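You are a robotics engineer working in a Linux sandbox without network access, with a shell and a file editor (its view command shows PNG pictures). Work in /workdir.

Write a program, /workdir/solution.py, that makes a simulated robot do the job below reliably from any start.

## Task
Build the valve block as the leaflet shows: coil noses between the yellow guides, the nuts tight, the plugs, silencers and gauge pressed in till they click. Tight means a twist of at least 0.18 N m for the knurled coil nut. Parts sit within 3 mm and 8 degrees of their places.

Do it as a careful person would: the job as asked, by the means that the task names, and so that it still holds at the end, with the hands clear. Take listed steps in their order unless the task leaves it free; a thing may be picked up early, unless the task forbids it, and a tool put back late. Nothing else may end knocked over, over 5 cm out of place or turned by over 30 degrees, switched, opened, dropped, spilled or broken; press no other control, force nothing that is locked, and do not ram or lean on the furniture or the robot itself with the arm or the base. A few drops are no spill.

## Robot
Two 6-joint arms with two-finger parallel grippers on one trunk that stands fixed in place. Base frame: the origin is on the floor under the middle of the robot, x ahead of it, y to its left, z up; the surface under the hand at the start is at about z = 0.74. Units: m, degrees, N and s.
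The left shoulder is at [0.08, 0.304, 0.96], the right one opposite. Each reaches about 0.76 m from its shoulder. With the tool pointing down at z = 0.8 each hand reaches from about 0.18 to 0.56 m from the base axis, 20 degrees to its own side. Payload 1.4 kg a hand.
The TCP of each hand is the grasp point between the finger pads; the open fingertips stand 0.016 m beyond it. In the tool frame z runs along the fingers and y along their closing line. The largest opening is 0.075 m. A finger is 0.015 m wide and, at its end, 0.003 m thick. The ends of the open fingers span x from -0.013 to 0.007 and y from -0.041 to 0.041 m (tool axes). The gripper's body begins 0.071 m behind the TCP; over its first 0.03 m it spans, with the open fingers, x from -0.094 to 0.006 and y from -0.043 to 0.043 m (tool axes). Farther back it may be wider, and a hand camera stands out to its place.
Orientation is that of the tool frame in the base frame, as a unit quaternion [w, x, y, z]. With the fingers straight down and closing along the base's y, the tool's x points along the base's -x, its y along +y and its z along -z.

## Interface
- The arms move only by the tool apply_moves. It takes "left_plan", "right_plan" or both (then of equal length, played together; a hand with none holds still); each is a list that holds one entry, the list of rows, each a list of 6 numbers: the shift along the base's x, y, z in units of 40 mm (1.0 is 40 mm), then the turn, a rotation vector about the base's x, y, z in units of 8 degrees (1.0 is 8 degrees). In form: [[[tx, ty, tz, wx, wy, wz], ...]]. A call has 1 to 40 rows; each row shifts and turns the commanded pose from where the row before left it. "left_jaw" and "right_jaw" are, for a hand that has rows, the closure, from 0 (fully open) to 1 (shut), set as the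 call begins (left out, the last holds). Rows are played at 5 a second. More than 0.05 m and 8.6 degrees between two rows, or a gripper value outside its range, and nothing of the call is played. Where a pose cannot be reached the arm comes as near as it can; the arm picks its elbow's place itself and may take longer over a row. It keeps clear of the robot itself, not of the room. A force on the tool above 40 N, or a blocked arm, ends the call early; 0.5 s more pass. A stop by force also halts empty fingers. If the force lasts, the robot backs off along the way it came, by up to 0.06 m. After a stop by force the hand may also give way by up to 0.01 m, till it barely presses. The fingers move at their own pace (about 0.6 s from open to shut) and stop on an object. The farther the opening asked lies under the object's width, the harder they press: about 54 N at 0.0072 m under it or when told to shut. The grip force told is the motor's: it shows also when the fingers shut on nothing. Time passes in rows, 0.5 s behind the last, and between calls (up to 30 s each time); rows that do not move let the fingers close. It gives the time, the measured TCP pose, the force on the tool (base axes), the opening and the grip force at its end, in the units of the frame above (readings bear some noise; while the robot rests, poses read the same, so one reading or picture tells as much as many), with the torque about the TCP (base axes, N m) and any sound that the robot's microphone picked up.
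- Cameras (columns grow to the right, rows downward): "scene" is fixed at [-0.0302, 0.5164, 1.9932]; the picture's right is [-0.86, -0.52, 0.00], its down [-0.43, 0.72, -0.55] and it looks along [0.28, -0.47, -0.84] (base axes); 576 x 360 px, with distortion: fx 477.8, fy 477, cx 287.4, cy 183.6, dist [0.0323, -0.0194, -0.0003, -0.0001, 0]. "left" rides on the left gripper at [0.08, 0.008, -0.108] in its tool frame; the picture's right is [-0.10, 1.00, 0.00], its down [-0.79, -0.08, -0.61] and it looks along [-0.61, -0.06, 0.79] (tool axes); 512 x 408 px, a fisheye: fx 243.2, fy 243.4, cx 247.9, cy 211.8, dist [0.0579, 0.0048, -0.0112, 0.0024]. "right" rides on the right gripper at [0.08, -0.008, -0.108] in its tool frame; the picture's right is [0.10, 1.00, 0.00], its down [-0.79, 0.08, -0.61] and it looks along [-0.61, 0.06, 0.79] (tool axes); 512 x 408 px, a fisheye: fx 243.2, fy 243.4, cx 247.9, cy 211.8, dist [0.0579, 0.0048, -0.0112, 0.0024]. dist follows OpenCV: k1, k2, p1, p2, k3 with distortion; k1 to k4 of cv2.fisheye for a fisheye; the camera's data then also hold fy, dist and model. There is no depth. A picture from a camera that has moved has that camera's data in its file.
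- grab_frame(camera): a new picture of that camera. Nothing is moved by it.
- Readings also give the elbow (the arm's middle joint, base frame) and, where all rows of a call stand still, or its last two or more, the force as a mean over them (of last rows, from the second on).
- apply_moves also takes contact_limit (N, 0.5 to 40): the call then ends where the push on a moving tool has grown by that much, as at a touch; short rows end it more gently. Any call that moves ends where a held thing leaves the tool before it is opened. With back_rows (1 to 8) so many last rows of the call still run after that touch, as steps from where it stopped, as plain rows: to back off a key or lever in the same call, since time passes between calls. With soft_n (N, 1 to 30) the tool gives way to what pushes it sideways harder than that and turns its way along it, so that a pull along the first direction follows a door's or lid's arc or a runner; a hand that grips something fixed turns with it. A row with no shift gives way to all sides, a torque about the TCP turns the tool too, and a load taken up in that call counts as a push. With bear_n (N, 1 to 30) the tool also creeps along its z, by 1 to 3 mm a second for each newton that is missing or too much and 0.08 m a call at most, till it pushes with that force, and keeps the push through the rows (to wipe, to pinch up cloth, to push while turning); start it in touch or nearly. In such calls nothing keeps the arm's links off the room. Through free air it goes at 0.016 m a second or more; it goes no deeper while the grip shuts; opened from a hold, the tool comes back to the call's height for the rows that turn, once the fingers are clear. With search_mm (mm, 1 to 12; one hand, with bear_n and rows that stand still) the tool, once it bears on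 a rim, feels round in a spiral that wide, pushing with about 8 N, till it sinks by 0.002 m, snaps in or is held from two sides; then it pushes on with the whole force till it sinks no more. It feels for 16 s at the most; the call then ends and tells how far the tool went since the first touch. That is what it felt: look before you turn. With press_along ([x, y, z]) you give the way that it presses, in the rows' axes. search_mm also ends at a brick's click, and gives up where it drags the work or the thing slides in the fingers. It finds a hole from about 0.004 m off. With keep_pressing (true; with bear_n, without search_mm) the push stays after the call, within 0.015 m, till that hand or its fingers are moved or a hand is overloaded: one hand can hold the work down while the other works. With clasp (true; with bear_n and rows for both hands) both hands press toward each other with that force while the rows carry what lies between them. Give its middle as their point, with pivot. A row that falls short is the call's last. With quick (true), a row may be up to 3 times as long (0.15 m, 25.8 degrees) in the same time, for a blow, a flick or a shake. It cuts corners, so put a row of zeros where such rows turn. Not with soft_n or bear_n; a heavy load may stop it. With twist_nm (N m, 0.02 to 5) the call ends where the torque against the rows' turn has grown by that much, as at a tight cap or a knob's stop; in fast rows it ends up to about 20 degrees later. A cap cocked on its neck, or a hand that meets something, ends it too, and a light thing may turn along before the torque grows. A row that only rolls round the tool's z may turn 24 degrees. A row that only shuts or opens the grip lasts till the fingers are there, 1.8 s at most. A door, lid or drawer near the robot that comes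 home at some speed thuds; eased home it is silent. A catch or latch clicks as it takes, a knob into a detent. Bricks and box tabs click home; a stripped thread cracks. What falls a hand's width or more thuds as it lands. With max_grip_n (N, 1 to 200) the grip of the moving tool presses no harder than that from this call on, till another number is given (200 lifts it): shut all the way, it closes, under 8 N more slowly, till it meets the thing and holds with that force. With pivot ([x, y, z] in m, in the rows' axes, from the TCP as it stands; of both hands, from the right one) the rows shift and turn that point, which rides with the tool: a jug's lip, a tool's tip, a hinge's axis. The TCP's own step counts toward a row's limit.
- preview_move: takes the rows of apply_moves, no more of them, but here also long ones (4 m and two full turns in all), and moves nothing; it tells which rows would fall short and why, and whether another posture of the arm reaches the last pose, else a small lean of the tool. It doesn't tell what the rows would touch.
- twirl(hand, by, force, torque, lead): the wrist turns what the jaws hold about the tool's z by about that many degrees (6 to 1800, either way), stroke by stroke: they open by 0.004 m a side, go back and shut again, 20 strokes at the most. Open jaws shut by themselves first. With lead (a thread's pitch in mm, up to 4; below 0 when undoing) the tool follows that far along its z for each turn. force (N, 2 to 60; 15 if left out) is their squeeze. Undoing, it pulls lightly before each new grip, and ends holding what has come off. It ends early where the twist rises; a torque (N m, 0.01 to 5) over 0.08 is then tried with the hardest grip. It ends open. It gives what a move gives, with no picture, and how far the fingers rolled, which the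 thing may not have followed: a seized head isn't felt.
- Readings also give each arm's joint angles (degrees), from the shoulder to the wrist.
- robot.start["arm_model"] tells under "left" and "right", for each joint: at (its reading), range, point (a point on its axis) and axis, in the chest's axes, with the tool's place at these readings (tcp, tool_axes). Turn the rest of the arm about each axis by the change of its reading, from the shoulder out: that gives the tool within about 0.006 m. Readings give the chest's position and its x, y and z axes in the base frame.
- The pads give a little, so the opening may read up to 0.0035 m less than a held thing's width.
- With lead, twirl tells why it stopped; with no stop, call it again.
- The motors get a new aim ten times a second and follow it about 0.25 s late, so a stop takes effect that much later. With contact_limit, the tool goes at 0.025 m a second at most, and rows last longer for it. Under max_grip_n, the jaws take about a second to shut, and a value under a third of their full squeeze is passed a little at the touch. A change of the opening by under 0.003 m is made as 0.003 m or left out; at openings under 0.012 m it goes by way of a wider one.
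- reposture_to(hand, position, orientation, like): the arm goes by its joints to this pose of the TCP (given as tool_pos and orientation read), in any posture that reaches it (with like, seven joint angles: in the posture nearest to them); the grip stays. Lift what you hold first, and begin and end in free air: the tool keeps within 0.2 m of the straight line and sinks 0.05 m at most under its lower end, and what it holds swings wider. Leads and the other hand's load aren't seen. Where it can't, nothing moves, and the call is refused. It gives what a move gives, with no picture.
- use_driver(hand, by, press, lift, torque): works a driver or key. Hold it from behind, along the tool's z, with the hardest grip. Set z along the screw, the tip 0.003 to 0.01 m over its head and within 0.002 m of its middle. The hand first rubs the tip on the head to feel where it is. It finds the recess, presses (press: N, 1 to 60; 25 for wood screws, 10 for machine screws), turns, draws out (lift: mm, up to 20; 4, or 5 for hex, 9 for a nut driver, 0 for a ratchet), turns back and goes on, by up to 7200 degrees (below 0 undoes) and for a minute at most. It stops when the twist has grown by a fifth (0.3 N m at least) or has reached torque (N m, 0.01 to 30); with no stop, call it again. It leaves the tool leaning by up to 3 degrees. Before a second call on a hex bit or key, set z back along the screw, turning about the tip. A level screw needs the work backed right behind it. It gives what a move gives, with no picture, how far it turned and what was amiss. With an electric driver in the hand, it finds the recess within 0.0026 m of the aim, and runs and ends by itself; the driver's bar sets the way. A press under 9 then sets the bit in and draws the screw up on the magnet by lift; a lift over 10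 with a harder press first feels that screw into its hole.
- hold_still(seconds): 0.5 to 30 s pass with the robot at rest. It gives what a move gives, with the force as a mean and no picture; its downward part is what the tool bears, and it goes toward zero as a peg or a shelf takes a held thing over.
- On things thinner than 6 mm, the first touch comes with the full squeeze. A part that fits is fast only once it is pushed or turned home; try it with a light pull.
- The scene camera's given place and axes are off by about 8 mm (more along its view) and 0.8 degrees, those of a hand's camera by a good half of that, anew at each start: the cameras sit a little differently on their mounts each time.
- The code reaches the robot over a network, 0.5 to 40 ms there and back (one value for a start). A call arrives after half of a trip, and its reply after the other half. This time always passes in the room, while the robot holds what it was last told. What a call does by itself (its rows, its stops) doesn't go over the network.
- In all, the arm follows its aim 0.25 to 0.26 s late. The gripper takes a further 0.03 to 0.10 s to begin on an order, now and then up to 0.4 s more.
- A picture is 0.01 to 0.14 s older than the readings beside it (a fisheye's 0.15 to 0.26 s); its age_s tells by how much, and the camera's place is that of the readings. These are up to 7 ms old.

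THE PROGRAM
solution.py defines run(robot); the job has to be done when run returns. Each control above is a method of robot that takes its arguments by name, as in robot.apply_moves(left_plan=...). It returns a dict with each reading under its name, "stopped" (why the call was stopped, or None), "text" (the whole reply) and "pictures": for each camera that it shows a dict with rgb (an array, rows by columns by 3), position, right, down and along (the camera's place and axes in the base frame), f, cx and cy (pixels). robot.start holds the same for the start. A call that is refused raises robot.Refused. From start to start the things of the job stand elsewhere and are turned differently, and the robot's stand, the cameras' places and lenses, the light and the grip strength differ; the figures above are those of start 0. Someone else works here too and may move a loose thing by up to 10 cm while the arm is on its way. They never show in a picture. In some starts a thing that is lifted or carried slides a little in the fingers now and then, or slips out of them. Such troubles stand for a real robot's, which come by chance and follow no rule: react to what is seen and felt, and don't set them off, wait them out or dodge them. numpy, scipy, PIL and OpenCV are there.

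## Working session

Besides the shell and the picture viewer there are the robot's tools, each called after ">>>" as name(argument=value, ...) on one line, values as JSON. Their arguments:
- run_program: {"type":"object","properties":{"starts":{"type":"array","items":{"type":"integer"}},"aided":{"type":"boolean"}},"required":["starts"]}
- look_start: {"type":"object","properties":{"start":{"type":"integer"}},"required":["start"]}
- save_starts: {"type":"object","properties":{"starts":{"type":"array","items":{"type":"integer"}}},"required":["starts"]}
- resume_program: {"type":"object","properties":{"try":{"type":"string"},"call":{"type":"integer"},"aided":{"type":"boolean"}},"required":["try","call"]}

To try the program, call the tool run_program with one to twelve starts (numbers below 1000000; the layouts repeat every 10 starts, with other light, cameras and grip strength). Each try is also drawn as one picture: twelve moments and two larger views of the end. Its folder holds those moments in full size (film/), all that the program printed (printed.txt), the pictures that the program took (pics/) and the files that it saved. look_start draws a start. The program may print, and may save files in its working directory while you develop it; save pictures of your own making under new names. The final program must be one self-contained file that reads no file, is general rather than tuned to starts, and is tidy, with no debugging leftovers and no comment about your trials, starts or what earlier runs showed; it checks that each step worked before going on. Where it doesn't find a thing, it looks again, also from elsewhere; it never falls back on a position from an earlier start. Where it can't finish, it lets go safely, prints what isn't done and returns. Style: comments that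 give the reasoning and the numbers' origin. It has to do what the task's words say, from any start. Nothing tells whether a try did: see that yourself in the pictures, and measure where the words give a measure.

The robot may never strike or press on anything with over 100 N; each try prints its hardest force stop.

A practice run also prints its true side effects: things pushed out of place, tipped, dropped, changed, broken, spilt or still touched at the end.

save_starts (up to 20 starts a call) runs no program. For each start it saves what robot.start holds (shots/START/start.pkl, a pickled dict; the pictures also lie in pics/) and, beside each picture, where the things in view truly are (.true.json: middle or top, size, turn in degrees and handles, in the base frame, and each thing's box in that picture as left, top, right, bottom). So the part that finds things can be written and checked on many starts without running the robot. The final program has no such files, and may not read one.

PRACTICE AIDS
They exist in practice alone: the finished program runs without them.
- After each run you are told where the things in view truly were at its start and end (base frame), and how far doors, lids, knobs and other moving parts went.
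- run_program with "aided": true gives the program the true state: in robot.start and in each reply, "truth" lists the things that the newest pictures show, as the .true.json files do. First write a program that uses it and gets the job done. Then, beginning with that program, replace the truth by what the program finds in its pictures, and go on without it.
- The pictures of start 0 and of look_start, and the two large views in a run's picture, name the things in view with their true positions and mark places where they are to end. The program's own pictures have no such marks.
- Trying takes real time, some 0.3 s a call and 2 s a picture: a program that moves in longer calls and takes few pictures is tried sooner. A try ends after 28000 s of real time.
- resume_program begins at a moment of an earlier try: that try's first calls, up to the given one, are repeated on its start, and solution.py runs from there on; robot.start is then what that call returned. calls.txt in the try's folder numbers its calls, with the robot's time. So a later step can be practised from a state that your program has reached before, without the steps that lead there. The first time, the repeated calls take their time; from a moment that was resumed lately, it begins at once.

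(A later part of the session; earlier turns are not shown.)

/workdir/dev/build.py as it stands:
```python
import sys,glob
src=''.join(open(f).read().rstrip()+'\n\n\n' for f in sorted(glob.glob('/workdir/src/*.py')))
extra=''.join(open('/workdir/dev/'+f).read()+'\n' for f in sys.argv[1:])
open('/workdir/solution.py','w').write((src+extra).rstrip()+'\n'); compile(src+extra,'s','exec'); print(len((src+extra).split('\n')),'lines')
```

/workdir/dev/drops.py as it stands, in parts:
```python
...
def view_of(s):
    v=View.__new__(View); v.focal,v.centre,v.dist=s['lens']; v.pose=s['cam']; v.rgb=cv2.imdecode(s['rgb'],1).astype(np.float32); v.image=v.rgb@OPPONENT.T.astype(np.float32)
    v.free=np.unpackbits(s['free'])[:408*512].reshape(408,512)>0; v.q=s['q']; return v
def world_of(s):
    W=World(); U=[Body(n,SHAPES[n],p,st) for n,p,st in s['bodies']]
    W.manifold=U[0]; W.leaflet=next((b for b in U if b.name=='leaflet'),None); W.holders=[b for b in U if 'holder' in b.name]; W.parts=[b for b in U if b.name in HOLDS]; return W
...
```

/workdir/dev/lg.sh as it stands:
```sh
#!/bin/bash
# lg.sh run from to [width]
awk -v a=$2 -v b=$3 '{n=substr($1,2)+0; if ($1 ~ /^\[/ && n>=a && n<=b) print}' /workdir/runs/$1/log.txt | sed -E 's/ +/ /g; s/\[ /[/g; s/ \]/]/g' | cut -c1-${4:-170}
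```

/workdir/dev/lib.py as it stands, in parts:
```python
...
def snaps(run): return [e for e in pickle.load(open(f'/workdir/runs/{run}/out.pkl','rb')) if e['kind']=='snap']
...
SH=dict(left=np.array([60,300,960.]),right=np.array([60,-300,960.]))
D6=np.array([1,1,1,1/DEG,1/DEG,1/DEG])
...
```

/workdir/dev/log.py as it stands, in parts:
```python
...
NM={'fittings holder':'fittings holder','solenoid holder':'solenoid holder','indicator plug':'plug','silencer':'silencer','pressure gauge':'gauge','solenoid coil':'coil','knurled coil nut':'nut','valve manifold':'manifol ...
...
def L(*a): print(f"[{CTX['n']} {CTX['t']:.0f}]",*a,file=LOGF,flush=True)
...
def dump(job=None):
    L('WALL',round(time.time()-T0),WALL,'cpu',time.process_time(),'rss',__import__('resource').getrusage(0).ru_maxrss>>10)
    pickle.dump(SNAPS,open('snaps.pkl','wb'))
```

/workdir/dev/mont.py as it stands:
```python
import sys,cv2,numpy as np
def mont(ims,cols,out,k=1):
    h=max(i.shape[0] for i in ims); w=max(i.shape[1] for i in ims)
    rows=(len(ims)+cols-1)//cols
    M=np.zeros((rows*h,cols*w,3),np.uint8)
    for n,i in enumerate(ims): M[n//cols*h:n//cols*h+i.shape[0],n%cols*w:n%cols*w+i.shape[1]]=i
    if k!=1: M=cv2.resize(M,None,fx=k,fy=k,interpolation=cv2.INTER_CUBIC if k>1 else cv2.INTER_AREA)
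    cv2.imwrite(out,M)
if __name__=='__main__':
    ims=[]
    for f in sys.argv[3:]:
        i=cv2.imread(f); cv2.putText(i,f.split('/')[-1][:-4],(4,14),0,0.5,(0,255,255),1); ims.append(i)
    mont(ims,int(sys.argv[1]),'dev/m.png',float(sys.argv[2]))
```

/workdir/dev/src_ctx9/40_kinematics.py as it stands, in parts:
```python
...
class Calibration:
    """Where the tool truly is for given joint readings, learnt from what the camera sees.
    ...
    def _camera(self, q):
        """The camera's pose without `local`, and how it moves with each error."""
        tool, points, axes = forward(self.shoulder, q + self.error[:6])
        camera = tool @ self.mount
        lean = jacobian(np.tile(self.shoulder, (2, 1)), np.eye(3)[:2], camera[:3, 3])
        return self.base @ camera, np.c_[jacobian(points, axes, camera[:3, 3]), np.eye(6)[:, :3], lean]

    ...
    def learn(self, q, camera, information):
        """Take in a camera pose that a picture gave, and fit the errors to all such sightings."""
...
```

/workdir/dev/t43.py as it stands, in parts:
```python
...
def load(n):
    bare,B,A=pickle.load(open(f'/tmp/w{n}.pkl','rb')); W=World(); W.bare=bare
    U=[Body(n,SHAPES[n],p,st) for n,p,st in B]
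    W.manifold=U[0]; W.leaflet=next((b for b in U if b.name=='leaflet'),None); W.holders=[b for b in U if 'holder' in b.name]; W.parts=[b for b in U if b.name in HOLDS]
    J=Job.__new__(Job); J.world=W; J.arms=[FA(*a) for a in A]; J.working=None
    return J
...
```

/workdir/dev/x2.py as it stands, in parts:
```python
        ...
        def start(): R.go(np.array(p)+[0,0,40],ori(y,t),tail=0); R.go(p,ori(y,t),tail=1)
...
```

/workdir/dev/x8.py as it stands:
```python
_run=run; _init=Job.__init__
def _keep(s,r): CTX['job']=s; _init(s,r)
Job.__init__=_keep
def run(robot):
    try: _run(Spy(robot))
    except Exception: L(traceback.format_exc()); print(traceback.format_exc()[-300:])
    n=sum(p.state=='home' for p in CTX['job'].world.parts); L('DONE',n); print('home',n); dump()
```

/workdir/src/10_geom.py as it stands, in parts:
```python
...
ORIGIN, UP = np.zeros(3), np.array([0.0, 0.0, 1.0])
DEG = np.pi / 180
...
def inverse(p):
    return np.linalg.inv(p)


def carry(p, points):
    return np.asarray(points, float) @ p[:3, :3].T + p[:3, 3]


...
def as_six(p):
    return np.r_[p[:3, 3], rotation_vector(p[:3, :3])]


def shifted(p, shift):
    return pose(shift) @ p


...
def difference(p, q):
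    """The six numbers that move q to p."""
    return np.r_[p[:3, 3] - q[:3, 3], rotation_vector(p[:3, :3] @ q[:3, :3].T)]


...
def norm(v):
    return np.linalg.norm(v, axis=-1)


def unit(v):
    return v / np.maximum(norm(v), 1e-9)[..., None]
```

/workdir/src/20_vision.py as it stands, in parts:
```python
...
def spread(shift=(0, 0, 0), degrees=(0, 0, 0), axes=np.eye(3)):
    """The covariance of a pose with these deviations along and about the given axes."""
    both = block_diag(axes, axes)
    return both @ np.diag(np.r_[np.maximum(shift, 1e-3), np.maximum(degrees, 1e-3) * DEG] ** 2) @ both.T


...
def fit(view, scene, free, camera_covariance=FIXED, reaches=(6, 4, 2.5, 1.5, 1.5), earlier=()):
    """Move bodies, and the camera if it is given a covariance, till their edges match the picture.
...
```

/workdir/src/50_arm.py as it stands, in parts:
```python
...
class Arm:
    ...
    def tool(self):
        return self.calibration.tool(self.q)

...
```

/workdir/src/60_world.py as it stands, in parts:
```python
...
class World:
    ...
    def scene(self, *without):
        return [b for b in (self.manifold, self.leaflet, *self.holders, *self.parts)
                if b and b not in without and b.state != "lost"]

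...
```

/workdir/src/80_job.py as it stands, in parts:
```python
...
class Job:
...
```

```bash
cd /workdir; python3 -c "
import pickle,glob
for n in (44,43):
    s=pickle.load(open(f'shots/{n}/start.pkl','rb'))
    print(n,s['text'][:1500]); print({k:v for k,v in s.items() if k not in('pictures','text','arm_model','truth') and not k.startswith(('left_','right_'))}); print(s['arm_model']['left']); print({k:(v['position']) for k,v in s['pictures'].items()})
for f in sorted(glob.glob('shots/*/start.pkl')):
    s=pickle.load(open(f,'rb')); print(f.split('/')[1],s['chest position'],'head' in s['text'],end='; ')
"
```

```text
44 t: 0.0
left_tool_pos: [0.2765, 0.4454, 0.9796]
left_orientation: [0.004, -0.003, 1.0, 0.012]
left_wrist_force: [0.4, 0.0, 1.0]
left_moment: [0.05, 0.01, 0.02]
left_width: 0.0749
left_grasp_force: 0.0
left_joint angles: [-28.6, 4.7, 0.0, 99.7, 74.5, 91.0, -28.2]
left_elbow: [0.0969, 0.32, 1.2229]
right_tool_pos: [0.2481, -0.4799, 1.0264]
right_orientation: [0.0, 0.001, 1.0, -0.007]
right_wrist_force: [-0.1, -0.1, -0.6]
right_moment: [-0.02, 0.02, -0.01]
right_width: 0.0749
right_grasp_force: 0.0
right_joint angles: [-37.4, 5.0, 0.0, 88.8, 85.7, 90.6, -37.4]
right_elbow: [0.0938, -0.3263, 1.223]
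chest position: [-0.0001, -0.0, 0.9599]
chest axes: [[1.0, 0.0, 0.0], [0.0, 1.0, 0.0], [0.0, 0.0, 1.0]]
head pan, tilt: [11.9, 45.7]
{'stopped': None, 't': 0.0, 'chest position': [-0.0001, -0.0, 0.9599], 'chest axes': [[1.0, 0.0, 0.0], [0.0, 1.0, 0.0], [0.0, 0.0, 1.0]], 'head pan, tilt': [11.9, 45.7]}
{'at': [-28.62, 4.7, 0.0, 99.73, 74.49, 91.05, -28.24], 'range': [[-148.0, 173.0], [-88.0, 118.0], [0.0, 0.0], [2.0, 175.0], [-88.0, 88.0], [2.0, 178.0], [-118.0, 118.0]], 'point': [[0.06, 0.3, -0.0409], [0.0776, 0.3096, 0.0], [0.0776, 0.3096, 0.0], [0.0965, 0.3199, 0.2631], [0.3179, 0.4407, 0.2602], [0.3538, 0.4603, 0.1869], [0.3194, 0.4423, 0.1509]], 'axis': [[0.0, 0.0, -1.0], [-0.479, 0.8778, 0.0], [0.0, 0.0, 0.0], [-0.479, 0.8778, 0.0], [-0.479, 0.8778, 0.0], [0.8776, 0.4789, 0.0188], [-0.0078, -0.0251, 0.9997]], 'slides': [False, False, False, False, False, False, False], 'tcp': [0.2765, 0.4453, 0.0196], 'tool_axes': [[-0.9999, -0.0067, -0.0079], [-0.0069, 0.9997, 0.025], [0.0078, 0.0251, -0.9997]]}
{'scene': array([0.0402, 0.0182, 1.5005]), 'right': array([ 0.1687, -0.4867,  1.1334]), 'left': array([0.1957, 0.4498, 1.0871])}
43 t: 0.0
left_tool_pos: [0.2392, 0.4908, 0.9731]
left_orientation: [-0.005, -0.002, 1.0, 0.007]
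left_wrist_force: [0.9, 0.3, 0.0]
left_moment: [0.01, 0.02, -0.01]
left_width: 0.0751
left_grasp_force: 0.2
left_joint angles: [-40.0, 4.6, 0.0, 101.5, 73.8, 91.0, -39.8]
left_elbow: [0.092, 0.3261, 1.2229]
right_tool_pos: [0.2787, -0.4362, 0.9727]
right_orientation: [-0.004, -0.001, 1.0, -0.009]
right_wrist_force: [-0.3, 0.0, -0.5]
right_moment: [-0.01, 0.01, 0.02]
right_width: 0.0751
right_grasp_force: 0.1
right_joint angles: [-26.8, 5.2, 0.0, 101.0, 73.9, 91.1, -26.8]
right_elbow: [0.0988, -0.32, 1.223]
chest position: [0.0001, -0.0001, 0.9599]
chest axes: [[1.0, 0.0, 0.0], [0.0, 1.0, 0.0], [0.0, 0.0, 1.0]]
{'stopped': None, 't': 0.0, 'chest position': [0.0001, -0.0001, 0.9599], 'chest axes': [[1.0, 0.0, 0.0], [0.0, 1.0, 0.0], [0.0, 0.0, 1.0]]}
{'at': [-39.96, 4.61, 0.0, 101.47, 73.8, 91.0, -39.77], 'range': [[-148.0, 173.0], [-88.0, 118.0], [0.0, 0.0], [2.0, 175.0], [-88.0, 88.0], [2.0, 178.0], [-118.0, 118.0]], 'point': [[0.06, 0.3, -0.0409], [0.0753, 0.3128, 0.0], [0.0753, 0.3128, 0.0], [0.0916, 0.3265, 0.2631], [0.2848, 0.4883, 0.2529], [0.3152, 0.5138, 0.179], [0.2846, 0.489, 0.1436]], 'axis': [[0.0, 0.0, -1.0], [-0.6422, 0.7665, 0.0], [0.0, 0.0, 0.0], [-0.6422, 0.7665, 0.0], [-0.6422, 0.7665, 0.0], [0.7665, 0.6422, 0.002], [0.0097, -0.0147, 0.9998]], 'slides': [False, False, False, False, False, False, False], 'tcp': [0.2393, 0.4907, 0.0131], 'tool_axes': [[-0.9999, -0.0033, 0.0096], [-0.0032, 0.9999, 0.0148], [-0.0097, 0.0147, -0.9998]]}
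{'scene': array([0.2596, 0.7104, 1.5756]), 'right': array([ 0.2008, -0.443 ,  1.08  ]), 'left': array([0.1604, 0.4965, 1.0817])}
0 [0.0, 0.0002, 0.9601] False; 1 [-0.0001, -0.0001, 0.9599] False; 10 [0.0002, -0.0, 0.9601] False; 11 [-0.0002, 0.0, 0.96] False; 12 [0.0, 0.0, 0.96] False; 13 [0.0, 0.0002, 0.9601] False; 14 [-0.0002, 0.0002, 0.9601] False; 15 [0.0001, -0.0, 0.9601] False; 16 [0.0002, 0.0001, 0.9599] False; 17 [0.0, 0.0003, 0.96] False; 18 [0.0, 0.0, 0.96] False; 19 [-0.0, 0.0003, 0.96] False; 2 [-0.0001, 0.0001, 0.9601] False; 3 [-0.0001, -0.0, 0.9601] False; 4 [0.0001, -0.0001, 0.9601] False; 43 [0.0001, -0.0001, 0.9599] False; 44 [-0.0001, -0.0, 0.9599] True; 5 [-0.0, 0.0, 0.9599] False; 6 [0.0001, 0.0, 0.96] False; 7 [0.0001, -0.0001, 0.9601] False; 8 [0.0002, -0.0001, 0.9601] False; 9 [0.0001, 0.0001, 0.9599] False; 
```

```bash
cd /workdir/dev; cat > t60.py <<'E'
from lib import *
run,side,a,b=sys.argv[1],sys.argv[2],int(sys.argv[3]),int(sys.argv[4])
S=[s for s in pickle.load(open(f'/workdir/runs/{run}/snaps.pkl','rb')) if s['side']==side]
C=Calibration(SH[side],S[0]['mount']); info=np.linalg.inv(spread([.5]*3,[.1]*3))
for s in S: C.learn(s['q'],s['cam'],info)
print('err',C.error[:6]/DEG,C.error[6:9],C.error[9:]/DEG,'mount',as_six(S[0]['mount'])*D6)
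for s in S:
    if a<=s['n']<=b: print(s['n'],s['q']/DEG,'res',difference(s['cam'],C._camera(s['q'])[0])*D6)
E
python3 t60.py 024_start44 left 0 200
```

```text
err [ 3.52  1.55  0.   -6.1  -0.69  2.53] [-64.56   3.38   8.22] [ 0.35 -1.06] mount [  80.05    7.14 -111.72  -28.34  -31.02   91.7 ]
15 [-0.05 52.63 55.51 72.78  0.09 -3.26] res [ 3.86 -1.7  -0.32 -0.06  0.08 -0.45]
17 [  1.92  53.65  52.07  76.46   3.82 -46.36] res [ 1.13 -1.7  -1.83  0.12 -0.3  -0.68]
23 [ -3.12  23.23 116.21   4.78 -18.65  18.24] res [ 2.38 -0.97 -0.75 -0.28 -0.21 -0.51]
25 [ -3.62  32.53 117.13  -4.92 -19.18  18.78] res [ 3.45 -1.09  0.02 -0.06 -0.07 -0.24]
27 [ -3.46  37.38 117.86 -11.32 -19.73  18.69] res [ 3.62 -1.95  0.72 -0.03 -0.04 -0.27]
33 [-24.69  56.73  53.28  31.7   -8.8    6.2 ] res [ 0.81 -0.18 -0.22  0.13  0.21 -0.11]
35 [-24.86  56.08  58.02  25.74  -8.76   5.94] res [ 0.71  0.17 -0.18  0.15  0.25  0.09]
44 [-25.19  56.77  60.59  22.18  -8.42   5.47] res [ 0.33 -0.25 -0.15  0.11  0.28  0.02]
46 [  2.28  34.16  98.9   17.33 -21.3   25.95] res [ 0.5   0.07  0.69  0.06  0.23 -0.04]
48 [  2.77  38.51 102.4    9.67 -21.35  25.82] res [ 0.06 -0.21  0.15 -0.01  0.01 -0.04]
50 [  2.72  42.8  103.02   4.86 -21.25  25.67] res [ 0.25 -0.16  0.62 -0.01 -0.14  0.03]
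55 [-31.27  58.86  46.31  39.95  -4.17   2.09] res [-0.3  -0.23 -0.52  0.    0.08  0.03]
57 [-31.29  58.92  49.11  36.85  -4.04   1.87] res [-0.02 -0.11 -0.76  0.04  0.12  0.08]
67 [-31.24  60.39  49.96  34.65  -3.94   1.42] res [-0.25 -0.52 -0.75  0.07  0.11  0.03]
69 [ 17.86  53.81  60.53  67.43 -49.    81.89] res [-0.76  0.19 -0.25  0.08 -0.01  0.06]
71 [ 14.33  57.45  67.11  52.32 -49.04  76.65] res [-0.81  1.67  0.03  0.03  0.    0.16]
73 [ 14.16  59.77  69.46  46.96 -49.07  76.28] res [-0.88  1.66  0.22  0.07  0.05  0.18]
78 [-37.51  48.56  71.31  15.72  -0.16  -3.01] res [ 0.69 -0.15 -0.39  0.02  0.2  -0.02]
80 [-37.5   48.83  73.35  12.41  -0.07  -2.97] res [ 0.5  -0.18 -0.48  0.06  0.23 -0.05]
90 [-37.52  50.28  74.44   9.98   0.39  -3.2 ] res [ 0.9   0.04 -0.29  0.1   0.22  0.01]
92 [  4.73  28.91 111.06   8.05  14.42 -20.12] res [0.62 0.56 0.69 0.1  0.15 0.03]
94 [  4.88  33.16 116.38  -4.73  14.42 -20.04] res [ 0.41  0.94  0.26  0.06 -0.13  0.03]
96 [  4.91  37.89 116.91  -9.65  14.05 -20.25] res [ 0.35  1.38  0.14  0.05 -0.16  0.08]
101 [-28.27  63.21  39.29  43.44   7.05 -11.43] res [-1.55  0.88 -1.03  0.07  0.07  0.02]
103 [-28.32  61.58  46.28  36.1    7.71 -11.15] res [-0.53  0.19 -0.77  0.02  0.03  0.06]
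115 [-23.65  68.37  25.74  52.24 -16.39  16.11] res [ 1.03 -0.4   6.76  0.   -0.33  0.05]
117 [-36.12  67.12  37.21  43.55  42.18 -43.89] res [-5.46  0.25 -3.82  0.07 -0.3  -0.02]
143 [-36.02  72.08  33.4   45.91  42.84 -42.63] res [ 3.54 -5.51  7.22  0.1  -0.34 -0.2 ]
153 [-35.94  65.81  39.29  42.91  42.91 -44.46] res [-1.67  0.06 -1.37  0.04 -0.31 -0.27]
155 [-31.83  65.84  33.33  47.78  25.22 -30.96] res [-3.18  0.06 -1.46  0.02 -0.13 -0.25]
175 [-31.6   65.77  40.08  40.87  24.87 -30.66] res [-0.93  1.15 -1.06  0.05 -0.19 -0.13]
195 [-31.82  64.49  42.74  39.33  24.6  -30.56] res [-0.52  1.13 -0.96  0.03 -0.17 -0.11]
```

```bash
cd /workdir; cat > dev/xh.py <<'E'
_play=Arm.play
def play(s,path,opening=None,**o):
    r=_play(s,path,opening,**o)
    if CTX.get('deep'):
        L('      path',np.array(path)[[0,len(path)//2,-1]].ravel()/DEG); L('      aim',s.aim/DEG,'q',s.q/DEG,'raw',s.joint_angles,'cmdtool',s.calibration.tool(s.aim)[:3,3],'err',s.calibration.error[:6]/DEG,'local',as_six(inverse(s.tool)@s.calibration.local@s.tool)*D6)
    return r
Arm.play=play
class Stop(Exception): pass
_tn=Job.turn_nut
def turn_nut(s,arm,*a):
    CTX['deep']=CTX.get('deep',0)+1
    if CTX['deep']>4: raise Stop()
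    return _tn(s,arm,*a)
Job.turn_nut=turn_nut
E
python3 dev/build.py log.py xh.py x8.py
```

```text
2308 lines
```

>>> run_program(starts=[44], aided=true)

```text
start 44: the program ran to its end; ended at 324 s after 148 calls; force stops 0; side effects: none; picture: runs/026_start44/film.png
truly, at the start (base frame, m): valve manifold middle [0.546, -0.014, 0.791], turned -127.0 degrees; solenoid coil middle [0.544, 0.328, 0.765], turned -158.0 degrees; solenoid coil middle [0.523, 0.284, 0.765], turned -122.0 degrees; solenoid coil middle [0.491, 0.233, 0.765], turned -122.0 degrees; knurled coil nut middle [0.499, 0.369, 0.758], turned -122.0 degrees; knurled coil nut middle [0.448, 0.321, 0.758], turned 79.0 degrees; knurled coil nut middle [0.435, 0.268, 0.758], turned -122.0 degrees; indicator plug middle [0.561, -0.243, 0.764], turned -99.0 degrees; indicator plug middle [0.552, -0.302, 0.764], turned -99.0 degrees; indicator plug middle [0.543, -0.361, 0.764], turned -99.0 degrees; silencer middle [0.627, -0.253, 0.773], turned -99.0 degrees; silencer middle [0.617, -0.313, 0.773], turned -99.0 degrees; pressure gauge middle [0.608, -0.372, 0.771], turned -99.0 degrees; solenoid holder middle [0.498, 0.299, 0.749], turned -122.0 degrees
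truly, at the end (base frame, m): valve manifold middle [0.546, -0.014, 0.791], turned -127.0 degrees; solenoid coil middle [0.527, -0.073, 0.817], turned -127.0 degrees; solenoid coil middle [0.562, -0.026, 0.817], turned -127.0 degrees; solenoid coil middle [0.597, 0.02, 0.817], turned -129.0 degrees; knurled coil nut middle [0.602, 0.017, 0.846], turned -174.0 degrees; indicator plug middle [0.561, -0.243, 0.764], turned -99.0 degrees; indicator plug middle [0.552, -0.302, 0.764], turned -99.0 degrees; indicator plug middle [0.543, -0.361, 0.764], turned -99.0 degrees; silencer middle [0.627, -0.253, 0.773], turned -99.0 degrees; silencer middle [0.617, -0.313, 0.773], turned -99.0 degrees; pressure gauge middle [0.608, -0.372, 0.771], turned -99.0 degrees; leaflet middle [0.81, -0.118, 0.873], turned -88.0 degrees; solenoid holder middle [0.497, 0.299, 0.749], turned -122.0 degrees; fittings holder middle [0.588, -0.308, 0.752], turned -99.0 degrees
if self.turn_nut(arm, seat, tools[0], np.arange(8, sweep + 1, 8), 25, 0.15) is not None:
       ~~~~~~~~~~~~~^^^^^^^^^^^^^^^^^^^^^^^^^^^^^^^^^^^^^^^^^^^^^^^^^^^^^^^^^^^
  File "solution.py", line 2296, in turn_nut
    if CTX['deep']>4: raise Stop()
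                      ^^^^^^^^^^^^
<run_path>.Stop

home 3
```

```bash
cd /workdir; dev/lg.sh 026_start44 108 148 260 | grep -v "stops so far\|head pan, tilt: .[0-9., ]*.$" | head -90
```

```text
[108 249] play l 7 foot [-0.7 0.8 8.5] lean [0. -0.2] yaw 0.0 F [1.1 0. -1.2] w 24.5
[109 250] play l 2 foot [-0.8 0. 7.9] lean [-0.1 -0.] yaw -0.0 F [0.3 0.2 -0.8] w 24.5
[109 250] PULL True 0.8 foot [-0.8 0. 7.9] lean [-0.1 -0.] yaw -0.0
[109 250] let_go left placed
[110 251] play l 1 foot [-1.1 -0.2 7.4] lean [-0. 0.] yaw 0.0 F [0.8 0.4 0.3] w 36.4
[111 253] play l 7 tool [569.9 53.7 887.7] F [4.5 -2. 0.] w 36.4
[112 253] look ma0.68/1108 seen 0 sh-1.00 tool [566.9 54.1 883.8] ERR [-0.6 -0.1 0.9] tilt 0 TRUE [-0.5 -0.1 6.5] yaw -52 
[112 253] MEASURE nut 8.0 sh 0.67 ERR [0.4 0.2 1.5] tilt 0 TRUE [-0.5 -0.1 6.5] yaw -52
[112 253] tighten nut [575. 48. 833.]
[112 253] strokes nut [575. 48. 833.]
[113 258] play l 15 tool [570. 46.6 883.6] F [8.4 -7.6 0.1] w 36.4
[114 258] look ma0.62/388 seen 0 sh-1.00 tool [572. 46.8 886.] ERR [0.4 0.2 1.5] tilt 0 TRUE [-0.5 -0.1 6.5] yaw -52 
[115 261] play l 8 tool [570.2 46.1 856.] F [0.6 0.5 0.8] w 36.4
[116 262] play l 4 tool [569.5 45.9 855.2] F [-0.8 0.3 0.9] w 36.4
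[116 262] path [-35.8 68.3 39.4 40.1 42.8 -44.5 -35.8 68.3 39.4 40.1 42.8 -44.5 -35.8 68.3 39.4 40.1 42.8 -44.5]
[116 262] aim [-35.8 68.3 39.4 40.1 42.8 -44.5] q [-35.6 67.7 39.3 39.9 42.7 -44.] raw [35.6, 67.6, 0.0, 39.6, 39.8, 132.7, 44.0] cmdtool [567.1 45. 848.7] err [3.5 2.3 -0.9 -5.7 -0.8 2.5] local [1. 1.4 0.2 -0. -0.1 0.3]
[117 264] play l 4 tool [567.6 46.4 849.9] F [-0.6 0.7 1.8] w 36.4
[117 264] path [-35.9 68.5 39.5 40. 42.9 -44.7 -35.9 68.5 39.5 40. 42.9 -44.7 -35.9 68.5 39.5 40. 42.9 -44.7]
[117 264] aim [-35.9 68.5 39.5 40. 42.9 -44.7] q [-35.7 67.6 40.7 39. 42.7 -44.] raw [35.7, 67.7, 0.0, 40.3, 39.5, 132.7, 44.1] cmdtool [566.4 44.7 846.2] err [3.5 2.3 -0.9 -5.7 -0.8 2.5] local [1. 1.4 0.3 -0. -0.1 0.3]
[118 265] play l 4 tool [567.5 46.4 849.8] F [-0.3 1.7 0.4] w 36.4
[118 265] path [-35.9 68.7 39. 40.4 43. -44.9 -35.9 68.7 39. 40.4 43. -44.9 -35.9 68.7 39. 40.4 43. -44.9]
[118 265] aim [-35.9 68.7 39. 40.4 43. -44.9] q [-35.7 67.5 40.8 39. 42.7 -44.] raw [35.7, 67.7, 0.0, 40.3, 39.5, 132.7, 44.1] cmdtool [566.4 44.4 846.4] err [3.5 2.3 -0.9 -5.7 -0.8 2.5] local [1. 1.4 0.3 -0. -0.1 0.3]
[119 266] play l 4 tool [568. 46.2 849.5] F [-0.9 1.9 0.3] w 36.4
[119 266] path [-36. 68.6 39.1 40.4 43. -45. -36. 68.6 39.1 40.4 43. -45. -36. 68.6 39.1 40.4 43. -45.]
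[119 266] aim [-36. 68.6 39.1 40.4 43. -45.] q [-35.7 68.2 39.5 39.9 42.9 -44.6] raw [35.7, 68.2, 0.0, 39.3, 40.1, 132.9, 44.7] cmdtool [566.3 44.3 846.5] err [3.5 2.3 -0.9 -5.7 -0.8 2.5] local [1. 1.4 0.3 -0. -0.1 0.3]
[120 268] play l 4 tool [567.6 44.5 850.1] F [-1.5 1.8 -0.2] w 36.4
[120 268] path [-36. 68.5 39.1 40.3 42.9 -44.8 -36. 68.5 39.1 40.3 42.9 -44.8 -36. 68.5 39.1 40.3 42.9 -44.8]
[120 268] aim [-36. 68.5 39.1 40.3 42.9 -44.8] q [-35.9 68.6 38.5 40.6 43. -44.8] raw [35.9, 68.5, 0.0, 38.6, 40.6, 132.9, 44.9] cmdtool [566.6 43.7 848.] err [3.5 2.3 -0.9 -5.7 -0.8 2.5] local [1. 1.4 0.3 -0. -0.1 0.3]
[121 269] play l 1 tool [568.7 47.8 848.3] F [-12. 9.7 0.1] w 24.8
[121 269] path [-35.9 68.6 38.5 40.6 43. -44.8 -35.9 68.6 38.5 40.6 43. -44.8 -35.9 68.6 38.5 40.6 43. -44.8]
[121 269] aim [-35.9 68.6 38.5 40.6 43. -44.8] q [-35.6 69.1 37.9 41.1 43.1 -44.6] raw [35.6, 69.0, 0.0, 38.0, 41.1, 133.1, 44.7] cmdtool [567.6 44.5 850.1] err [3.5 2.3 -0.9 -5.7 -0.8 2.5] local [1. 1.4 0.3 -0. -0.1 0.3]
[122 270] play l 2 tool [568.2 47.5 848.8] F [0.1 -0.9 1.4] w 24.8
[122 270] path [-35.6 69.1 37.9 41.1 43.1 -44.6 -35.6 69.1 37.9 41.1 43.1 -44.6 -35.6 69.1 37.9 41.1 43.1 -44.6]
[122 270] aim [-35.6 69.1 37.9 41.1 43.1 -44.6] q [-35.6 68.6 38.7 40.5 43.1 -44.6] raw [35.7, 68.6, 0.0, 38.6, 40.7, 133.1, 44.7] cmdtool [568.7 47.8 848.3] err [3.5 2.3 -0.9 -5.7 -0.8 2.5] local [1. 1.4 0.3 -0. -0.1 0.3]
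[123 275] play l 13 tool [565.4 60.4 835.4] F [-3.3 1.9 0.8] w 24.8
[123 275] path [-34.6 61.3 54.3 26.4 37.3 -35.6 -24.9 51.8 75.8 2.9 -7.8 2.7 -17.9 69.3 38.4 39.1 -43.1 38.4]
[123 275] aim [-17.9 69.3 38.4 39.1 -43.1 38.4] q [-17.8 70.1 38.2 42. -42.6 38.3] raw [17.9, 70.0, 0.0, 38.4, 41.9, 47.5, -38.3] cmdtool [574.9 55.4 848.8] err [3.5 2.3 -0.9 -5.7 -0.8 2.5] local [1.6 -0.4 -0.6 0. 0.3 0.2]
[124 276] play l 1 tool [569. 60.8 839.4] F [1.6 -0.1 0.1] w 36.7
[124 276] path [-17.8 70.1 38.2 42. -42.6 38.3 -17.8 70.1 38.2 42. -42.6 38.3 -17.8 70.1 38.2 42. -42.6 38.3]
[124 276] aim [-17.8 70.1 38.2 42. -42.6 38.3] q [-17.8 69.3 39.3 40.5 -42.4 38.5] raw [17.8, 69.2, 0.0, 39.5, 40.4, 47.6, -38.5] cmdtool [565.4 60.4 835.4] err [3.5 2.3 -0.9 -5.7 -0.8 2.5] local [1.6 -0.4 -0.6 0. 0.3 0.2]
[125 279] play l 15 tool [571.3 46.8 854.5] F [6.2 -4.4 1.1] w 36.7
[125 279] path [-17.9 68.4 39.6 38.8 -43.4 38. -28.6 51.2 76.1 3.3 8.1 -9.1 -35.7 68. 39.5 39.8 42.8 -44.3]
[125 279] aim [-35.7 68. 39.5 39.8 42.8 -44.3] q [-35.4 68.4 38.2 40.2 42.6 -43.7] raw [35.5, 68.5, 0.0, 38.0, 40.5, 132.6, 43.8] cmdtool [568.4 45.4 851.7] err [3.5 2.3 -0.9 -5.7 -0.8 2.5] local [1. 1.4 0.2 -0. -0.1 0.3]
[125 279] TURN 96 25 0.15 None
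[126 281] play l 4 tool [568.2 45.5 849.5] F [2.1 -0.8 0.1] w 36.7
[126 281] path [-35.9 67.7 39.9 39.5 42.9 -44.7 -35.9 67.7 39.9 39.5 42.9 -44.7 -35.9 67.7 39.9 39.5 42.9 -44.7]
[126 281] aim [-35.9 67.7 39.9 39.5 42.9 -44.7] q [-35.7 68.2 39.5 39.7 42.5 -43.9] raw [35.7, 68.1, 0.0, 39.7, 39.6, 132.6, 44.0] cmdtool [567.8 43.5 852.6] err [3.5 2.3 -0.9 -5.7 -0.8 2.5] local [1. 1.4 0.3 -0. -0.1 0.3]
[127 282] play l 4 tool [568.4 45.2 850.6] F [0.4 -1.1 0.9] w 36.7
[127 282] path [-35.9 67.6 39.9 39.5 43. -44.9 -35.9 67.6 39.9 39.5 43. -44.9 -35.9 67.6 39.9 39.5 43. -44.9]
[127 282] aim [-35.9 67.6 39.9 39.5 43. -44.9] q [-35.7 68.1 39.6 39.6 42.8 -44.4] raw [35.7, 68.1, 0.0, 39.5, 39.8, 132.8, 44.5] cmdtool [568. 43.4 854.1] err [3.5 2.3 -0.9 -5.7 -0.8 2.5] local [1. 1.4 0.3 -0. -0.1 0.3]
[128 283] play l 1 tool [568.6 45.8 849.1] F [-11.1 8.8 -1.] w 25.2
[128 283] path [-35.7 68.1 39.6 39.6 42.8 -44.4 -35.7 68.1 39.6 39.6 42.8 -44.4 -35.7 68.1 39.6 39.6 42.8 -44.4]
[128 283] aim [-35.7 68.1 39.6 39.6 42.8 -44.4] q [-35.7 68.9 38.2 40.7 43.1 -44.5] raw [35.7, 68.9, 0.0, 38.1, 40.9, 133.0, 44.6] cmdtool [568.4 45.2 850.6] err [3.5 2.3 -0.9 -5.7 -0.8 2.5] local [1. 1.4 0.3 -0. -0.1 0.3]
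[129 284] play l 2 tool [568.8 46. 848.7] F [-12.1 10.3 0.6] w 24.8
[129 284] path [-35.7 68.9 38.2 40.7 43.1 -44.5 -35.7 68.9 38.2 40.7 43.1 -44.5 -35.7 68.9 38.2 40.7 43.1 -44.5]
[129 284] aim [-35.7 68.9 38.2 40.7 43.1 -44.5] q [-35.7 69.5 36.9 41.6 43.1 -44.7] raw [35.7, 69.3, 0.0, 37.3, 41.5, 133.1, 44.8] cmdtool [568.6 45.8 849.1] err [3.5 2.3 -0.9 -5.7 -0.8 2.5] local [1. 1.4 0.3 -0. -0.1 0.3]
[130 288] play l 13 tool [558.3 60.5 826.4] F [9.7 -0.8 1.1] w 24.8
[130 288] path [-34.7 61.8 53.3 27.1 37.3 -35.8 -25.1 51.8 75.8 3.1 -7.6 2.6 -18. 68.6 39.7 38.5 -43. 38.3]
[130 288] aim [-18. 68.6 39.7 38.5 -43. 38.3] q [-18.1 70.4 38.8 43.2 -42.2 38.5] raw [18.1, 70.2, 0.0, 39.2, 43.0, 47.7, -38.5] cmdtool [573.4 55. 848.7] err [3.5 2.3 -0.9 -5.7 -0.8 2.5] local [1.7 -0.4 -0.6 0. 0.3 0.2]
[131 290] play l 1 tool [569.9 55.9 847.3] F [2.2 -1.7 1.8] w 36.7
[131 290] path [-18.1 70.4 38.8 43.2 -42.2 38.5 -18.1 70.4 38.8 43.2 -42.2 38.5 -18.1 70.4 38.8 43.2 -42.2 38.5]
[131 290] aim [-18.1 70.4 38.8 43.2 -42.2 38.5] q [-18.1 69.3 38. 41.2 -42.7 38.6] raw [18.1, 68.9, 0.0, 38.7, 40.7, 47.3, -38.7] cmdtool [558.3 60.5 826.4] err [3.5 2.3 -0.9 -5.7 -0.8 2.5] local [1.6 -0.5 -0.5 0. 0.3 0.2]
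[132 293] play l 15 tool [571.5 45. 858.5] F [5.3 -5.1 1.7] w 36.7
[132 293] path [-17.9 68.5 39.3 39.1 -43.5 38.2 -28.6 51.2 76.1 3.3 8. -9. -35.7 68. 39.5 39.8 42.8 -44.3]
[132 293] aim [-35.7 68. 39.5 39.8 42.8 -44.3] q [-35.6 68.8 36.4 41.6 42.8 -44.] raw [35.6, 68.6, 0.0, 36.9, 41.4, 132.8, 44.0] cmdtool [568.4 45.4 851.7] err [3.5 2.3 -0.9 -5.7 -0.8 2.5] local [1. 1.4 0.2 -0. -0.1 0.3]
[132 293] TURN 96 25 0.15 None
[133 295] play l 4 tool [570.8 45.3 855.6] F [1.4 -0.7 -0.3] w 36.7
[133 295] path [-35.8 67.4 39.4 39.5 42.7 -44.5 -35.8 67.4 39.4 39.5 42.7 -44.5 -35.8 67.4 39.4 39.5 42.7 -44.5]
[133 295] aim [-35.8 67.4 39.4 39.5 42.7 -44.5] q [-35.6 68.2 38.4 40.1 42.7 -44.1] raw [35.6, 68.0, 0.0, 38.7, 40.0, 132.7, 44.1] cmdtool [570.1 43. 858.6] err [3.5 2.3 -0.9 -5.7 -0.8 2.5] local [1. 1.4 0.2 -0. -0.1 0.3]
[134 296] play l 4 tool [568.1 45.1 850.5] F [2.6 -1.3 -0.6] w 36.7
[134 296] path [-35.9 67.3 40. 39.3 42.8 -44.7 -35.9 67.3 40. 39.3 42.8 -44.7 -35.9 67.3 40. 39.3 42.8 -44.7]
[134 296] aim [-35.9 67.3 40. 39.3 42.8 -44.7] q [-35.8 67.9 39.9 39.4 42.8 -44.3] raw [35.8, 67.6, 0.0, 40.6, 39.0, 132.7, 44.1] cmdtool [568.8 42.8 856.5] err [3.5 2.3 -0.9 -5.7 -0.8 2.5] local [1. 1.4 0.3 -0. -0.1 0.3]
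[135 297] play l 1 tool [567.8 45.6 851.3] F [-8. 7.3 0.] w 24.8
[135 297] path [-35.8 67.9 39.9 39.4 42.8 -44.3 -35.8 67.9 39.9 39.4 42.8 -44.3 -35.8 67.9 39.9 39.4 42.8 -44.3]
[135 297] aim [-35.8 67.9 39.9 39.4 42.8 -44.3] q [-35.8 67.4 40.7 38.8 42.8 -43.7] raw [35.8, 67.4, 0.0, 40.8, 38.9, 132.8, 43.8] cmdtool [568.1 45.1 850.5] err [3.5 2.3 -0.9 -5.7 -0.8 2.5] local [1. 1.4 0.3 -0. -0.1 0.3]
[136 298] play l 2 tool [568.3 46.5 851.7] F [-2.2 2.5 -0.2] w 24.8
[136 298] path [-35.8 67.4 40.7 38.8 42.8 -43.7 -35.8 67.4 40.7 38.8 42.8 -43.7 -35.8 67.4 40.7 38.8 42.8 -43.7]
[136 298] aim [-35.8 67.4 40.7 38.8 42.8 -43.7] q [-35.6 67.6 40.4 39.2 42.7 -43.9] raw [35.7, 67.4, 0.0, 40.8, 38.9, 132.8, 43.8] cmdtool [567.8 45.6 851.3] err [3.5 2.3 -0.9 -5.7 -0.8 2.5] local [1. 1.4 0.3 -0. -0.1 0.3]
[137 303] play l 13 tool [560.3 58.4 832.] F [14.5 -2.5 -0.7] w 24.8
[137 303] path [-34.6 60.6 55.2 25.5 36.8 -35. -24.8 51.4 76. 3. -8.5 2.9 -17.8 69.6 37.2 40.4 -43.8 39.]
[137 303] aim [-17.8 69.6 37.2 40.4 -43.8 39.] q [-18.1 70.5 37.9 43.3 -43. 38.7] raw [18.1, 70.2, 0.0, 38.5, 42.9, 47.0, -38.6] cmdtool [574. 55.5 851.7] err [3.5 2.3 -0.9 -5.7 -0.8 2.5] local [1.6 -0.4 -0.6 0. 0.3 0.2]
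[138 304] play l 1 tool [567.9 56.7 845.9] F [11.3 -3.3 2.1] w 36.7
[138 304] path [-18.1 70.5 37.9 43.3 -43. 38.7 -18.1 70.5 37.9 43.3 -43. 38.7 -18.1 70.5 37.9 43.3 -43. 38.7]
[138 304] aim [-18.1 70.5 37.9 43.3 -43. 38.7] q [-18. 70.3 36. 43.3 -43.1 38.9] raw [18.0, 70.1, 0.0, 36.2, 43.2, 46.9, -39.0] cmdtool [560.3 58.4 832.] err [3.5 2.3 -0.9 -5.7 -0.8 2.5] local [1.6 -0.5 -0.5 0. 0.3 0.2]
[139 308] play l 15 tool [571.6 45.1 858.3] F [4.4 -3.9 1.2] w 36.7
[139 308] path [-17.9 68.5 39.4 39. -43.4 38.1 -28.6 51.2 76.1 3.3 8. -9.1 -35.7 68. 39.5 39.8 42.8 -44.3]
[139 308] aim [-35.7 68. 39.5 39.8 42.8 -44.3] q [-35.5 67.7 39. 39.5 42.6 -43.6] raw [35.6, 67.7, 0.0, 39.0, 39.7, 132.6, 43.7] cmdtool [568.4 45.4 851.7] err [3.5 2.3 -0.9 -5.7 -0.8 2.5] local [1. 1.4 0.2 -0. -0.1 0.3]
[139 308] TURN 96 25 0.15 None
[140 308] look ma0.10/464 seen 0 sh-1.00 tool [576.9 42.4 864.5] ERR [0.4 0.2 1.5] tilt 0 TRUE [-0.5 -0.1 6.5] yaw 51 
[141 309] play l 4 tool [571.5 44.8 851.8] F [2. -1.7 0.5] w 36.7
```

```bash
cd /workdir/dev; cat > t61.py <<'E'
from lib import *
for d in sorted(glob.glob('/workdir/runs/%s_*'%sys.argv[1])):
    A=pickle.load(open(d+'/snaps.pkl','rb')); out=[]; R=[]
    for side in SH:
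        S=[s for s in A if s['side']==side]
        if not S: continue
        C=Calibration(SH[side],S[0]['mount']); info=np.linalg.inv(spread([.5]*3,[.1]*3))
        for s in S: C.learn(s['q'],s['cam'],info)
        for s in S:
            r=norm(difference(s['cam'],C._camera(s['q'])[0])[:3]); R.append(r)
            if r>3.5: out.append(f"{s['n']}:{r:.0f}(e{s['q'][2]/DEG:.0f})")
    print(d[-7:],len(R),'med %.1f p90 %.1f'%(np.median(R),np.percentile(R,90)),' '.join(out))
E
python3 t61.py 024
```

```text
start40 98 med 1.0 p90 1.8 
start41 112 med 1.3 p90 2.2 15:4(e58)
start42 88 med 1.4 p90 2.3 20:6(e65) 22:6(e54) 24:5(e56)
start43 115 med 1.8 p90 4.1 137:5(e61) 139:4(e64) 15:9(e69) 692:4(e123) 694:5(e125) 699:6(e41) 701:5(e37) 720:6(e26) 751:5(e88) 753:4(e94) 755:4(e97) 761:5(e94) 844:5(e95) 849:4(e58) 851:4(e58) 862:4(e56)
start44 111 med 1.1 p90 2.9 15:4(e56) 25:4(e117) 27:4(e118) 115:7(e26) 117:7(e37) 143:10(e33) 155:4(e33) 949:4(e51) 951:4(e50)
start45 146 med 1.1 p90 1.7 
start46 91 med 1.1 p90 2.0 22:4(e39) 24:4(e42)
start47 109 med 1.1 p90 2.1 15:4(e38)
start48 98 med 1.1 p90 2.5 24:4(e54) 178:5(e51) 187:4(e41) 286:4(e42) 295:8(e37)
start49 106 med 1.2 p90 2.5 
```

```bash
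cd /workdir/dev; cat > t62.py <<'E'
from drops import *
def trials(s,first):
    W=world_of(s); v=view_of(s); part=next(p for p in W.parts if p.state=='held'); tool=s['tool']
    start,ahead=tool@first,unit(np.cross(tool[:3,1],UP)); axes=start[:3,:3].T@np.c_[ahead,tool[:3,1],np.cross(ahead,tool[:3,1])]; out=[]
    for forth,down in ((0,0),(0,4),(0,8),(0,-4),(0,12),(4,2),(-4,2),(5,8),(-5,8),(0,17),(0,22),(0,27)):
        part.pose=shifted(start,forth*ahead-down*UP)
        sh,c,_=fit(v,W.scene(),{part:spread((0.6,0.3,4),(0.3,max(2,down/2),0.5),axes)},reaches=(4,3,2,1.5))
        d=part.middle-carry(start,UP*part.shape.height/2); out.append((sh[part]*(c[part]>=15),d@ahead,-d[2],c[part]))
    return part,np.array(out),start,ahead
HT=dict(plug=14,silencer=23,gauge=21,coil=15,nut=8)
if __name__=='__main__':
  R=[]
  for d in sorted(sum((glob.glob('/workdir/runs/%s_*'%r) for r in sys.argv[2:]),[])):
    A=pickle.load(open(d+'/snaps.pkl','rb')); first=None
    for s in A:
        if s['grip'] is None: first=None; continue
        new=first is None
        if new: first=s['grip']
        part,o,start,ahead=trials(s,first)
        T=[t for t in s['truth'] or [] if NM.get(t['name'])==part.name]; true=(np.nan,np.nan)
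        if T and s['M'] is not None:
            C=s['bodies'][0][1]@inverse(s['M']); c=carry(start,(0,-6.3*(part.name=='coil'),HT[part.name]))
            e=min((carry(C,np.array(t['centre'])*1e3)-c for t in T),key=norm); true=(e@ahead,-e[2]) if norm(e)<32 else true
        R.append((d[-11:],s['n'],part.name,new,true,o))
  pickle.dump(R,open(sys.argv[1],'wb'))
E
(timeout 560 python3 t62.py /tmp/g1.pkl 024 & timeout 560 python3 t62.py /tmp/g2.pkl 021; wait); ls -la /tmp/g?.pkl
```

```text
-rw-r--r-- 1 agent agent 134488 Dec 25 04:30 /tmp/g1.pkl
-rw-r--r-- 1 agent agent 137374 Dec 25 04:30 /tmp/g2.pkl
```

```bash
cd /workdir/dev; cat > t63.py <<'E'
import pickle,numpy as np
np.set_printoptions(precision=1,suppress=True,linewidth=220)
R=pickle.load(open('/tmp/g1.pkl','rb'))+pickle.load(open('/tmp/g2.pkl','rb'))
F=[0,0,0,0,0,4,4,5,5,0,0,0]
def old(o):
    b=(0.4,None)
    for k,r in enumerate(o):
        if r[0]-0.02*F[k]>b[0]: b=(r[0]-0.02*F[k],k)
        if b[0]>0.65: break
    return b[1]
print(len(R))
for d,n,kind,new,true,o in R:
    k=old(o); e=o[k,1:3] if k is not None else np.zeros(2)
    if (k not in (0,None) or np.hypot(*true)>4.5 or np.hypot(*e)>3): print(d,n,kind,'new' if new else '   ','true',np.array(true),'k',k,'est',e,'sh0 %.2f'%o[0,0],o[0,1:],'shk %.2f'%(o[k,0] if k is not None else 0))
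for kind in ('coil','nut','plug','silencer','gauge'):
    s=np.array([o[0,0] for d,n,k,new,t,o in R if k==kind]); print(kind,len(s),np.percentile(s,[2,5,10,25,50])*100)
E
python3 t63.py
```

```text
560
024_start40 486 plug new true [-0.9  0.8] k 1 est [0.1 0.2] sh0 0.61 [-0. -0. 46.] shk 0.63
024_start41 144 nut new true [-0.9 -1.5] k 1 est [0.1 0.4] sh0 0.57 [-0.1 -0.3 47. ] shk 0.60
024_start41 309 nut new true [0.9 1.1] k 1 est [-0.1 -0. ] sh0 0.60 [-0.2 -0.2 45. ] shk 0.62
024_start41 683 gauge new true [-0.6  1.9] k 1 est [-0.2 -0.1] sh0 0.56 [-0.3 -0.3 79. ] shk 0.57
024_start41 685 gauge     true [-1.1  1. ] k 1 est [0.6 1.3] sh0 0.60 [ 0.5  1.2 80. ] shk 0.61
024_start43 588 nut new true [2.1 1.2] k 1 est [0.3 0.9] sh0 0.47 [ 0.2  0.4 43. ] shk 0.48
024_start43 761 plug new true [-5.9 -2.4] k 0 est [0. 0.] sh0 0.74 [ 0.  0. 39.] shk 0.74
024_start44 33 coil new true [-1.6  0.4] k 1 est [1.1 2.8] sh0 0.62 [-0.1 -0.  82. ] shk 0.75
024_start45 897 silencer     true [-2.5 -1.1] k 1 est [0.2 0.3] sh0 0.56 [-0.1 -0.1 39. ] shk 0.60
024_start45 905 silencer     true [-1.8 -1.3] k 1 est [0.2 0.3] sh0 0.56 [-0. -0. 39.] shk 0.57
024_start45 937 silencer     true [-1.   0.5] k 7 est [6.  8.8] sh0 0.64 [ 0. -0. 39.] shk 0.82
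024_start48 424 plug     true [0.  0.8] k 3 est [0.2 0.4] sh0 0.63 [ 0.4  0.6 49. ] shk 0.64
021_start30 390 plug     true [0.8 0.8] k 3 est [ 0. -0.] sh0 0.63 [ 0.1  0.1 46. ] shk 0.65
021_start30 452 silencer     true [0.2 0.6] k 3 est [-0.3 -0.4] sh0 0.65 [-0.1 -0.2 20. ] shk 0.75
021_start31 423 nut     true [0.8 1.3] k 3 est [-0.  -0.2] sh0 0.62 [ 0.   0.1 45. ] shk 0.64
021_start31 573 plug new true [ 3.1 10.1] k 0 est [-0.  -0.1] sh0 0.92 [-0.  -0.1 36. ] shk 0.92
021_start31 684 silencer     true [-2.8 -1.8] k 1 est [0.2 0.3] sh0 0.61 [-0.  0. 41.] shk 0.63
021_start31 718 gauge     true [-0.6 -0.5] k 1 est [0.3 0.4] sh0 0.62 [ 0.2  0.2 81. ] shk 0.64
021_start32 75 coil new true [-7.7 -5.5] k 0 est [-0.4 -0. ] sh0 0.94 [-0.4 -0.  82. ] shk 0.94
021_start32 77 coil     true [-7.4 -6.1] k 0 est [-0.3 -0.1] sh0 0.88 [-0.3 -0.1 78. ] shk 0.88
021_start32 85 coil     true [-7.3 -5.5] k 0 est [-0.2 -0. ] sh0 0.91 [-0.2 -0.  75. ] shk 0.91
021_start32 96 coil     true [-8.8 -5.9] k 0 est [-0.4 -0.1] sh0 0.94 [-0.4 -0.1 82. ] shk 0.94
021_start32 103 coil     true [-8.8 -5.4] k 0 est [-0.3 -0.1] sh0 0.93 [-0.3 -0.1 75. ] shk 0.93
021_start32 112 coil     true [-8.9 -5. ] k 0 est [-0.3 -0. ] sh0 0.96 [-0.3 -0.  75. ] shk 0.96
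021_start32 242 nut new true [0.6 6.3] k 0 est [-0.1 -0.5] sh0 0.83 [-0.1 -0.5 46. ] shk 0.83
021_start32 244 nut     true [0.8 5.4] k 0 est [-0.1 -0.5] sh0 0.70 [-0.1 -0.5 47. ] shk 0.70
021_start32 455 plug new true [ 0.2 -0.3] k 1 est [0.2 0.4] sh0 0.62 [-0.  -0.1 42. ] shk 0.67
021_start33 894 silencer     true [2.5 0.7] k 5 est [3.9 0.9] sh0 0.64 [-0.1 -0.1 50. ] shk 0.75
021_start35 54 coil new true [ 3.  23.9] k 11 est [-0.6 25.8] sh0 0.13 [ 0.   0.1 75. ] shk 0.45
021_start35 56 coil     true [ 3.6 23.8] k 11 est [-0.1 25.3] sh0 0.19 [ 0.  -1.9 73. ] shk 0.46
021_start35 64 coil     true [ 3.4 23.9] k 11 est [-0.4 25.4] sh0 0.22 [-0.1 -2.5 74. ] shk 0.45
021_start35 75 coil     true [-0.  22.2] k 10 est [-0.4 21.5] sh0 0.16 [-0.4 -1.3 75. ] shk 0.90
021_start35 86 coil     true [-1.5 21.1] k 10 est [ 0.8 22. ] sh0 0.21 [-0.3  0.2 75. ] shk 0.76
021_start35 97 coil     true [-2.9 20.5] k 10 est [ 1.4 22.4] sh0 0.20 [-0.3  0.6 75. ] shk 0.60
021_start35 114 coil     true [-6.2 22.9] k 10 est [-0.4 22.2] sh0 0.16 [-0.1  0.  74. ] shk 0.78
021_start35 945 silencer     true [-1.2  0.9] k 1 est [0.1 0.1] sh0 0.63 [-0.1 -0.2 38. ] shk 0.64
021_start35 967 gauge new true [ 4.6 -2.5] k 0 est [-0. -0.] sh0 0.75 [-0. -0. 69.] shk 0.75
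021_start36 137 nut new true [2.1 4.3] k 0 est [0.  0.1] sh0 0.77 [ 0.   0.1 44. ] shk 0.77
021_start37 785 plug new true [-2.9 -5.8] k 0 est [0.1 0.1] sh0 0.85 [ 0.1  0.1 39. ] shk 0.85
021_start37 791 plug     true [-4.7 -0.5] k 0 est [0.3 0.2] sh0 0.72 [ 0.3  0.2 39. ] shk 0.72
021_start37 802 plug     true [-4.8 -1. ] k 0 est [0.1 0. ] sh0 0.77 [ 0.1  0.  39. ] shk 0.77
021_start37 813 plug     true [-2.  -0.6] k 6 est [-4.  -0.6] sh0 0.63 [-0.1 -0.2 35. ] shk 0.92
021_start37 920 gauge new true [-0.9 -6.9] k 0 est [-0.3 -0. ] sh0 0.84 [-0.3 -0.  80. ] shk 0.84
021_start38 203 nut new true [0.4 4.1] k 3 est [0.2 0.2] sh0 0.63 [ 0.3  0.3 43. ] shk 0.65
021_start38 304 nut new true [0.4 1.3] k 1 est [0.4 1.4] sh0 0.56 [ 0.2  0.7 45. ] shk 0.60
021_start38 306 nut     true [0.5 1.6] k 1 est [0.4 1.4] sh0 0.64 [ 0.2  0.8 45. ] shk 0.67
021_start38 410 plug     true [0.9 1.8] k 1 est [0.5 0.9] sh0 0.59 [ 0.3  0.5 44. ] shk 0.68
021_start38 485 silencer     true [-0.4 -1.5] k 3 est [-0.2 -0.5] sh0 0.57 [-0.  -0.1 37. ] shk 0.58
021_start39 251 nut new true [1.  0.4] k 3 est [-0.2 -0.5] sh0 0.64 [-0.1 -0.2 45. ] shk 0.67
coil 152 [19.2 64.2 72.7 79.9 88.2]
nut 133 [57.4 61.7 65.4 72.3 85.7]
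plug 144 [ 0.   0.  55.8 68.5 75.2]
silencer 87 [50.6 56.5 61.  67.8 80. ]
gauge 44 [59.4 62.2 65.6 75.3 82.2]
```

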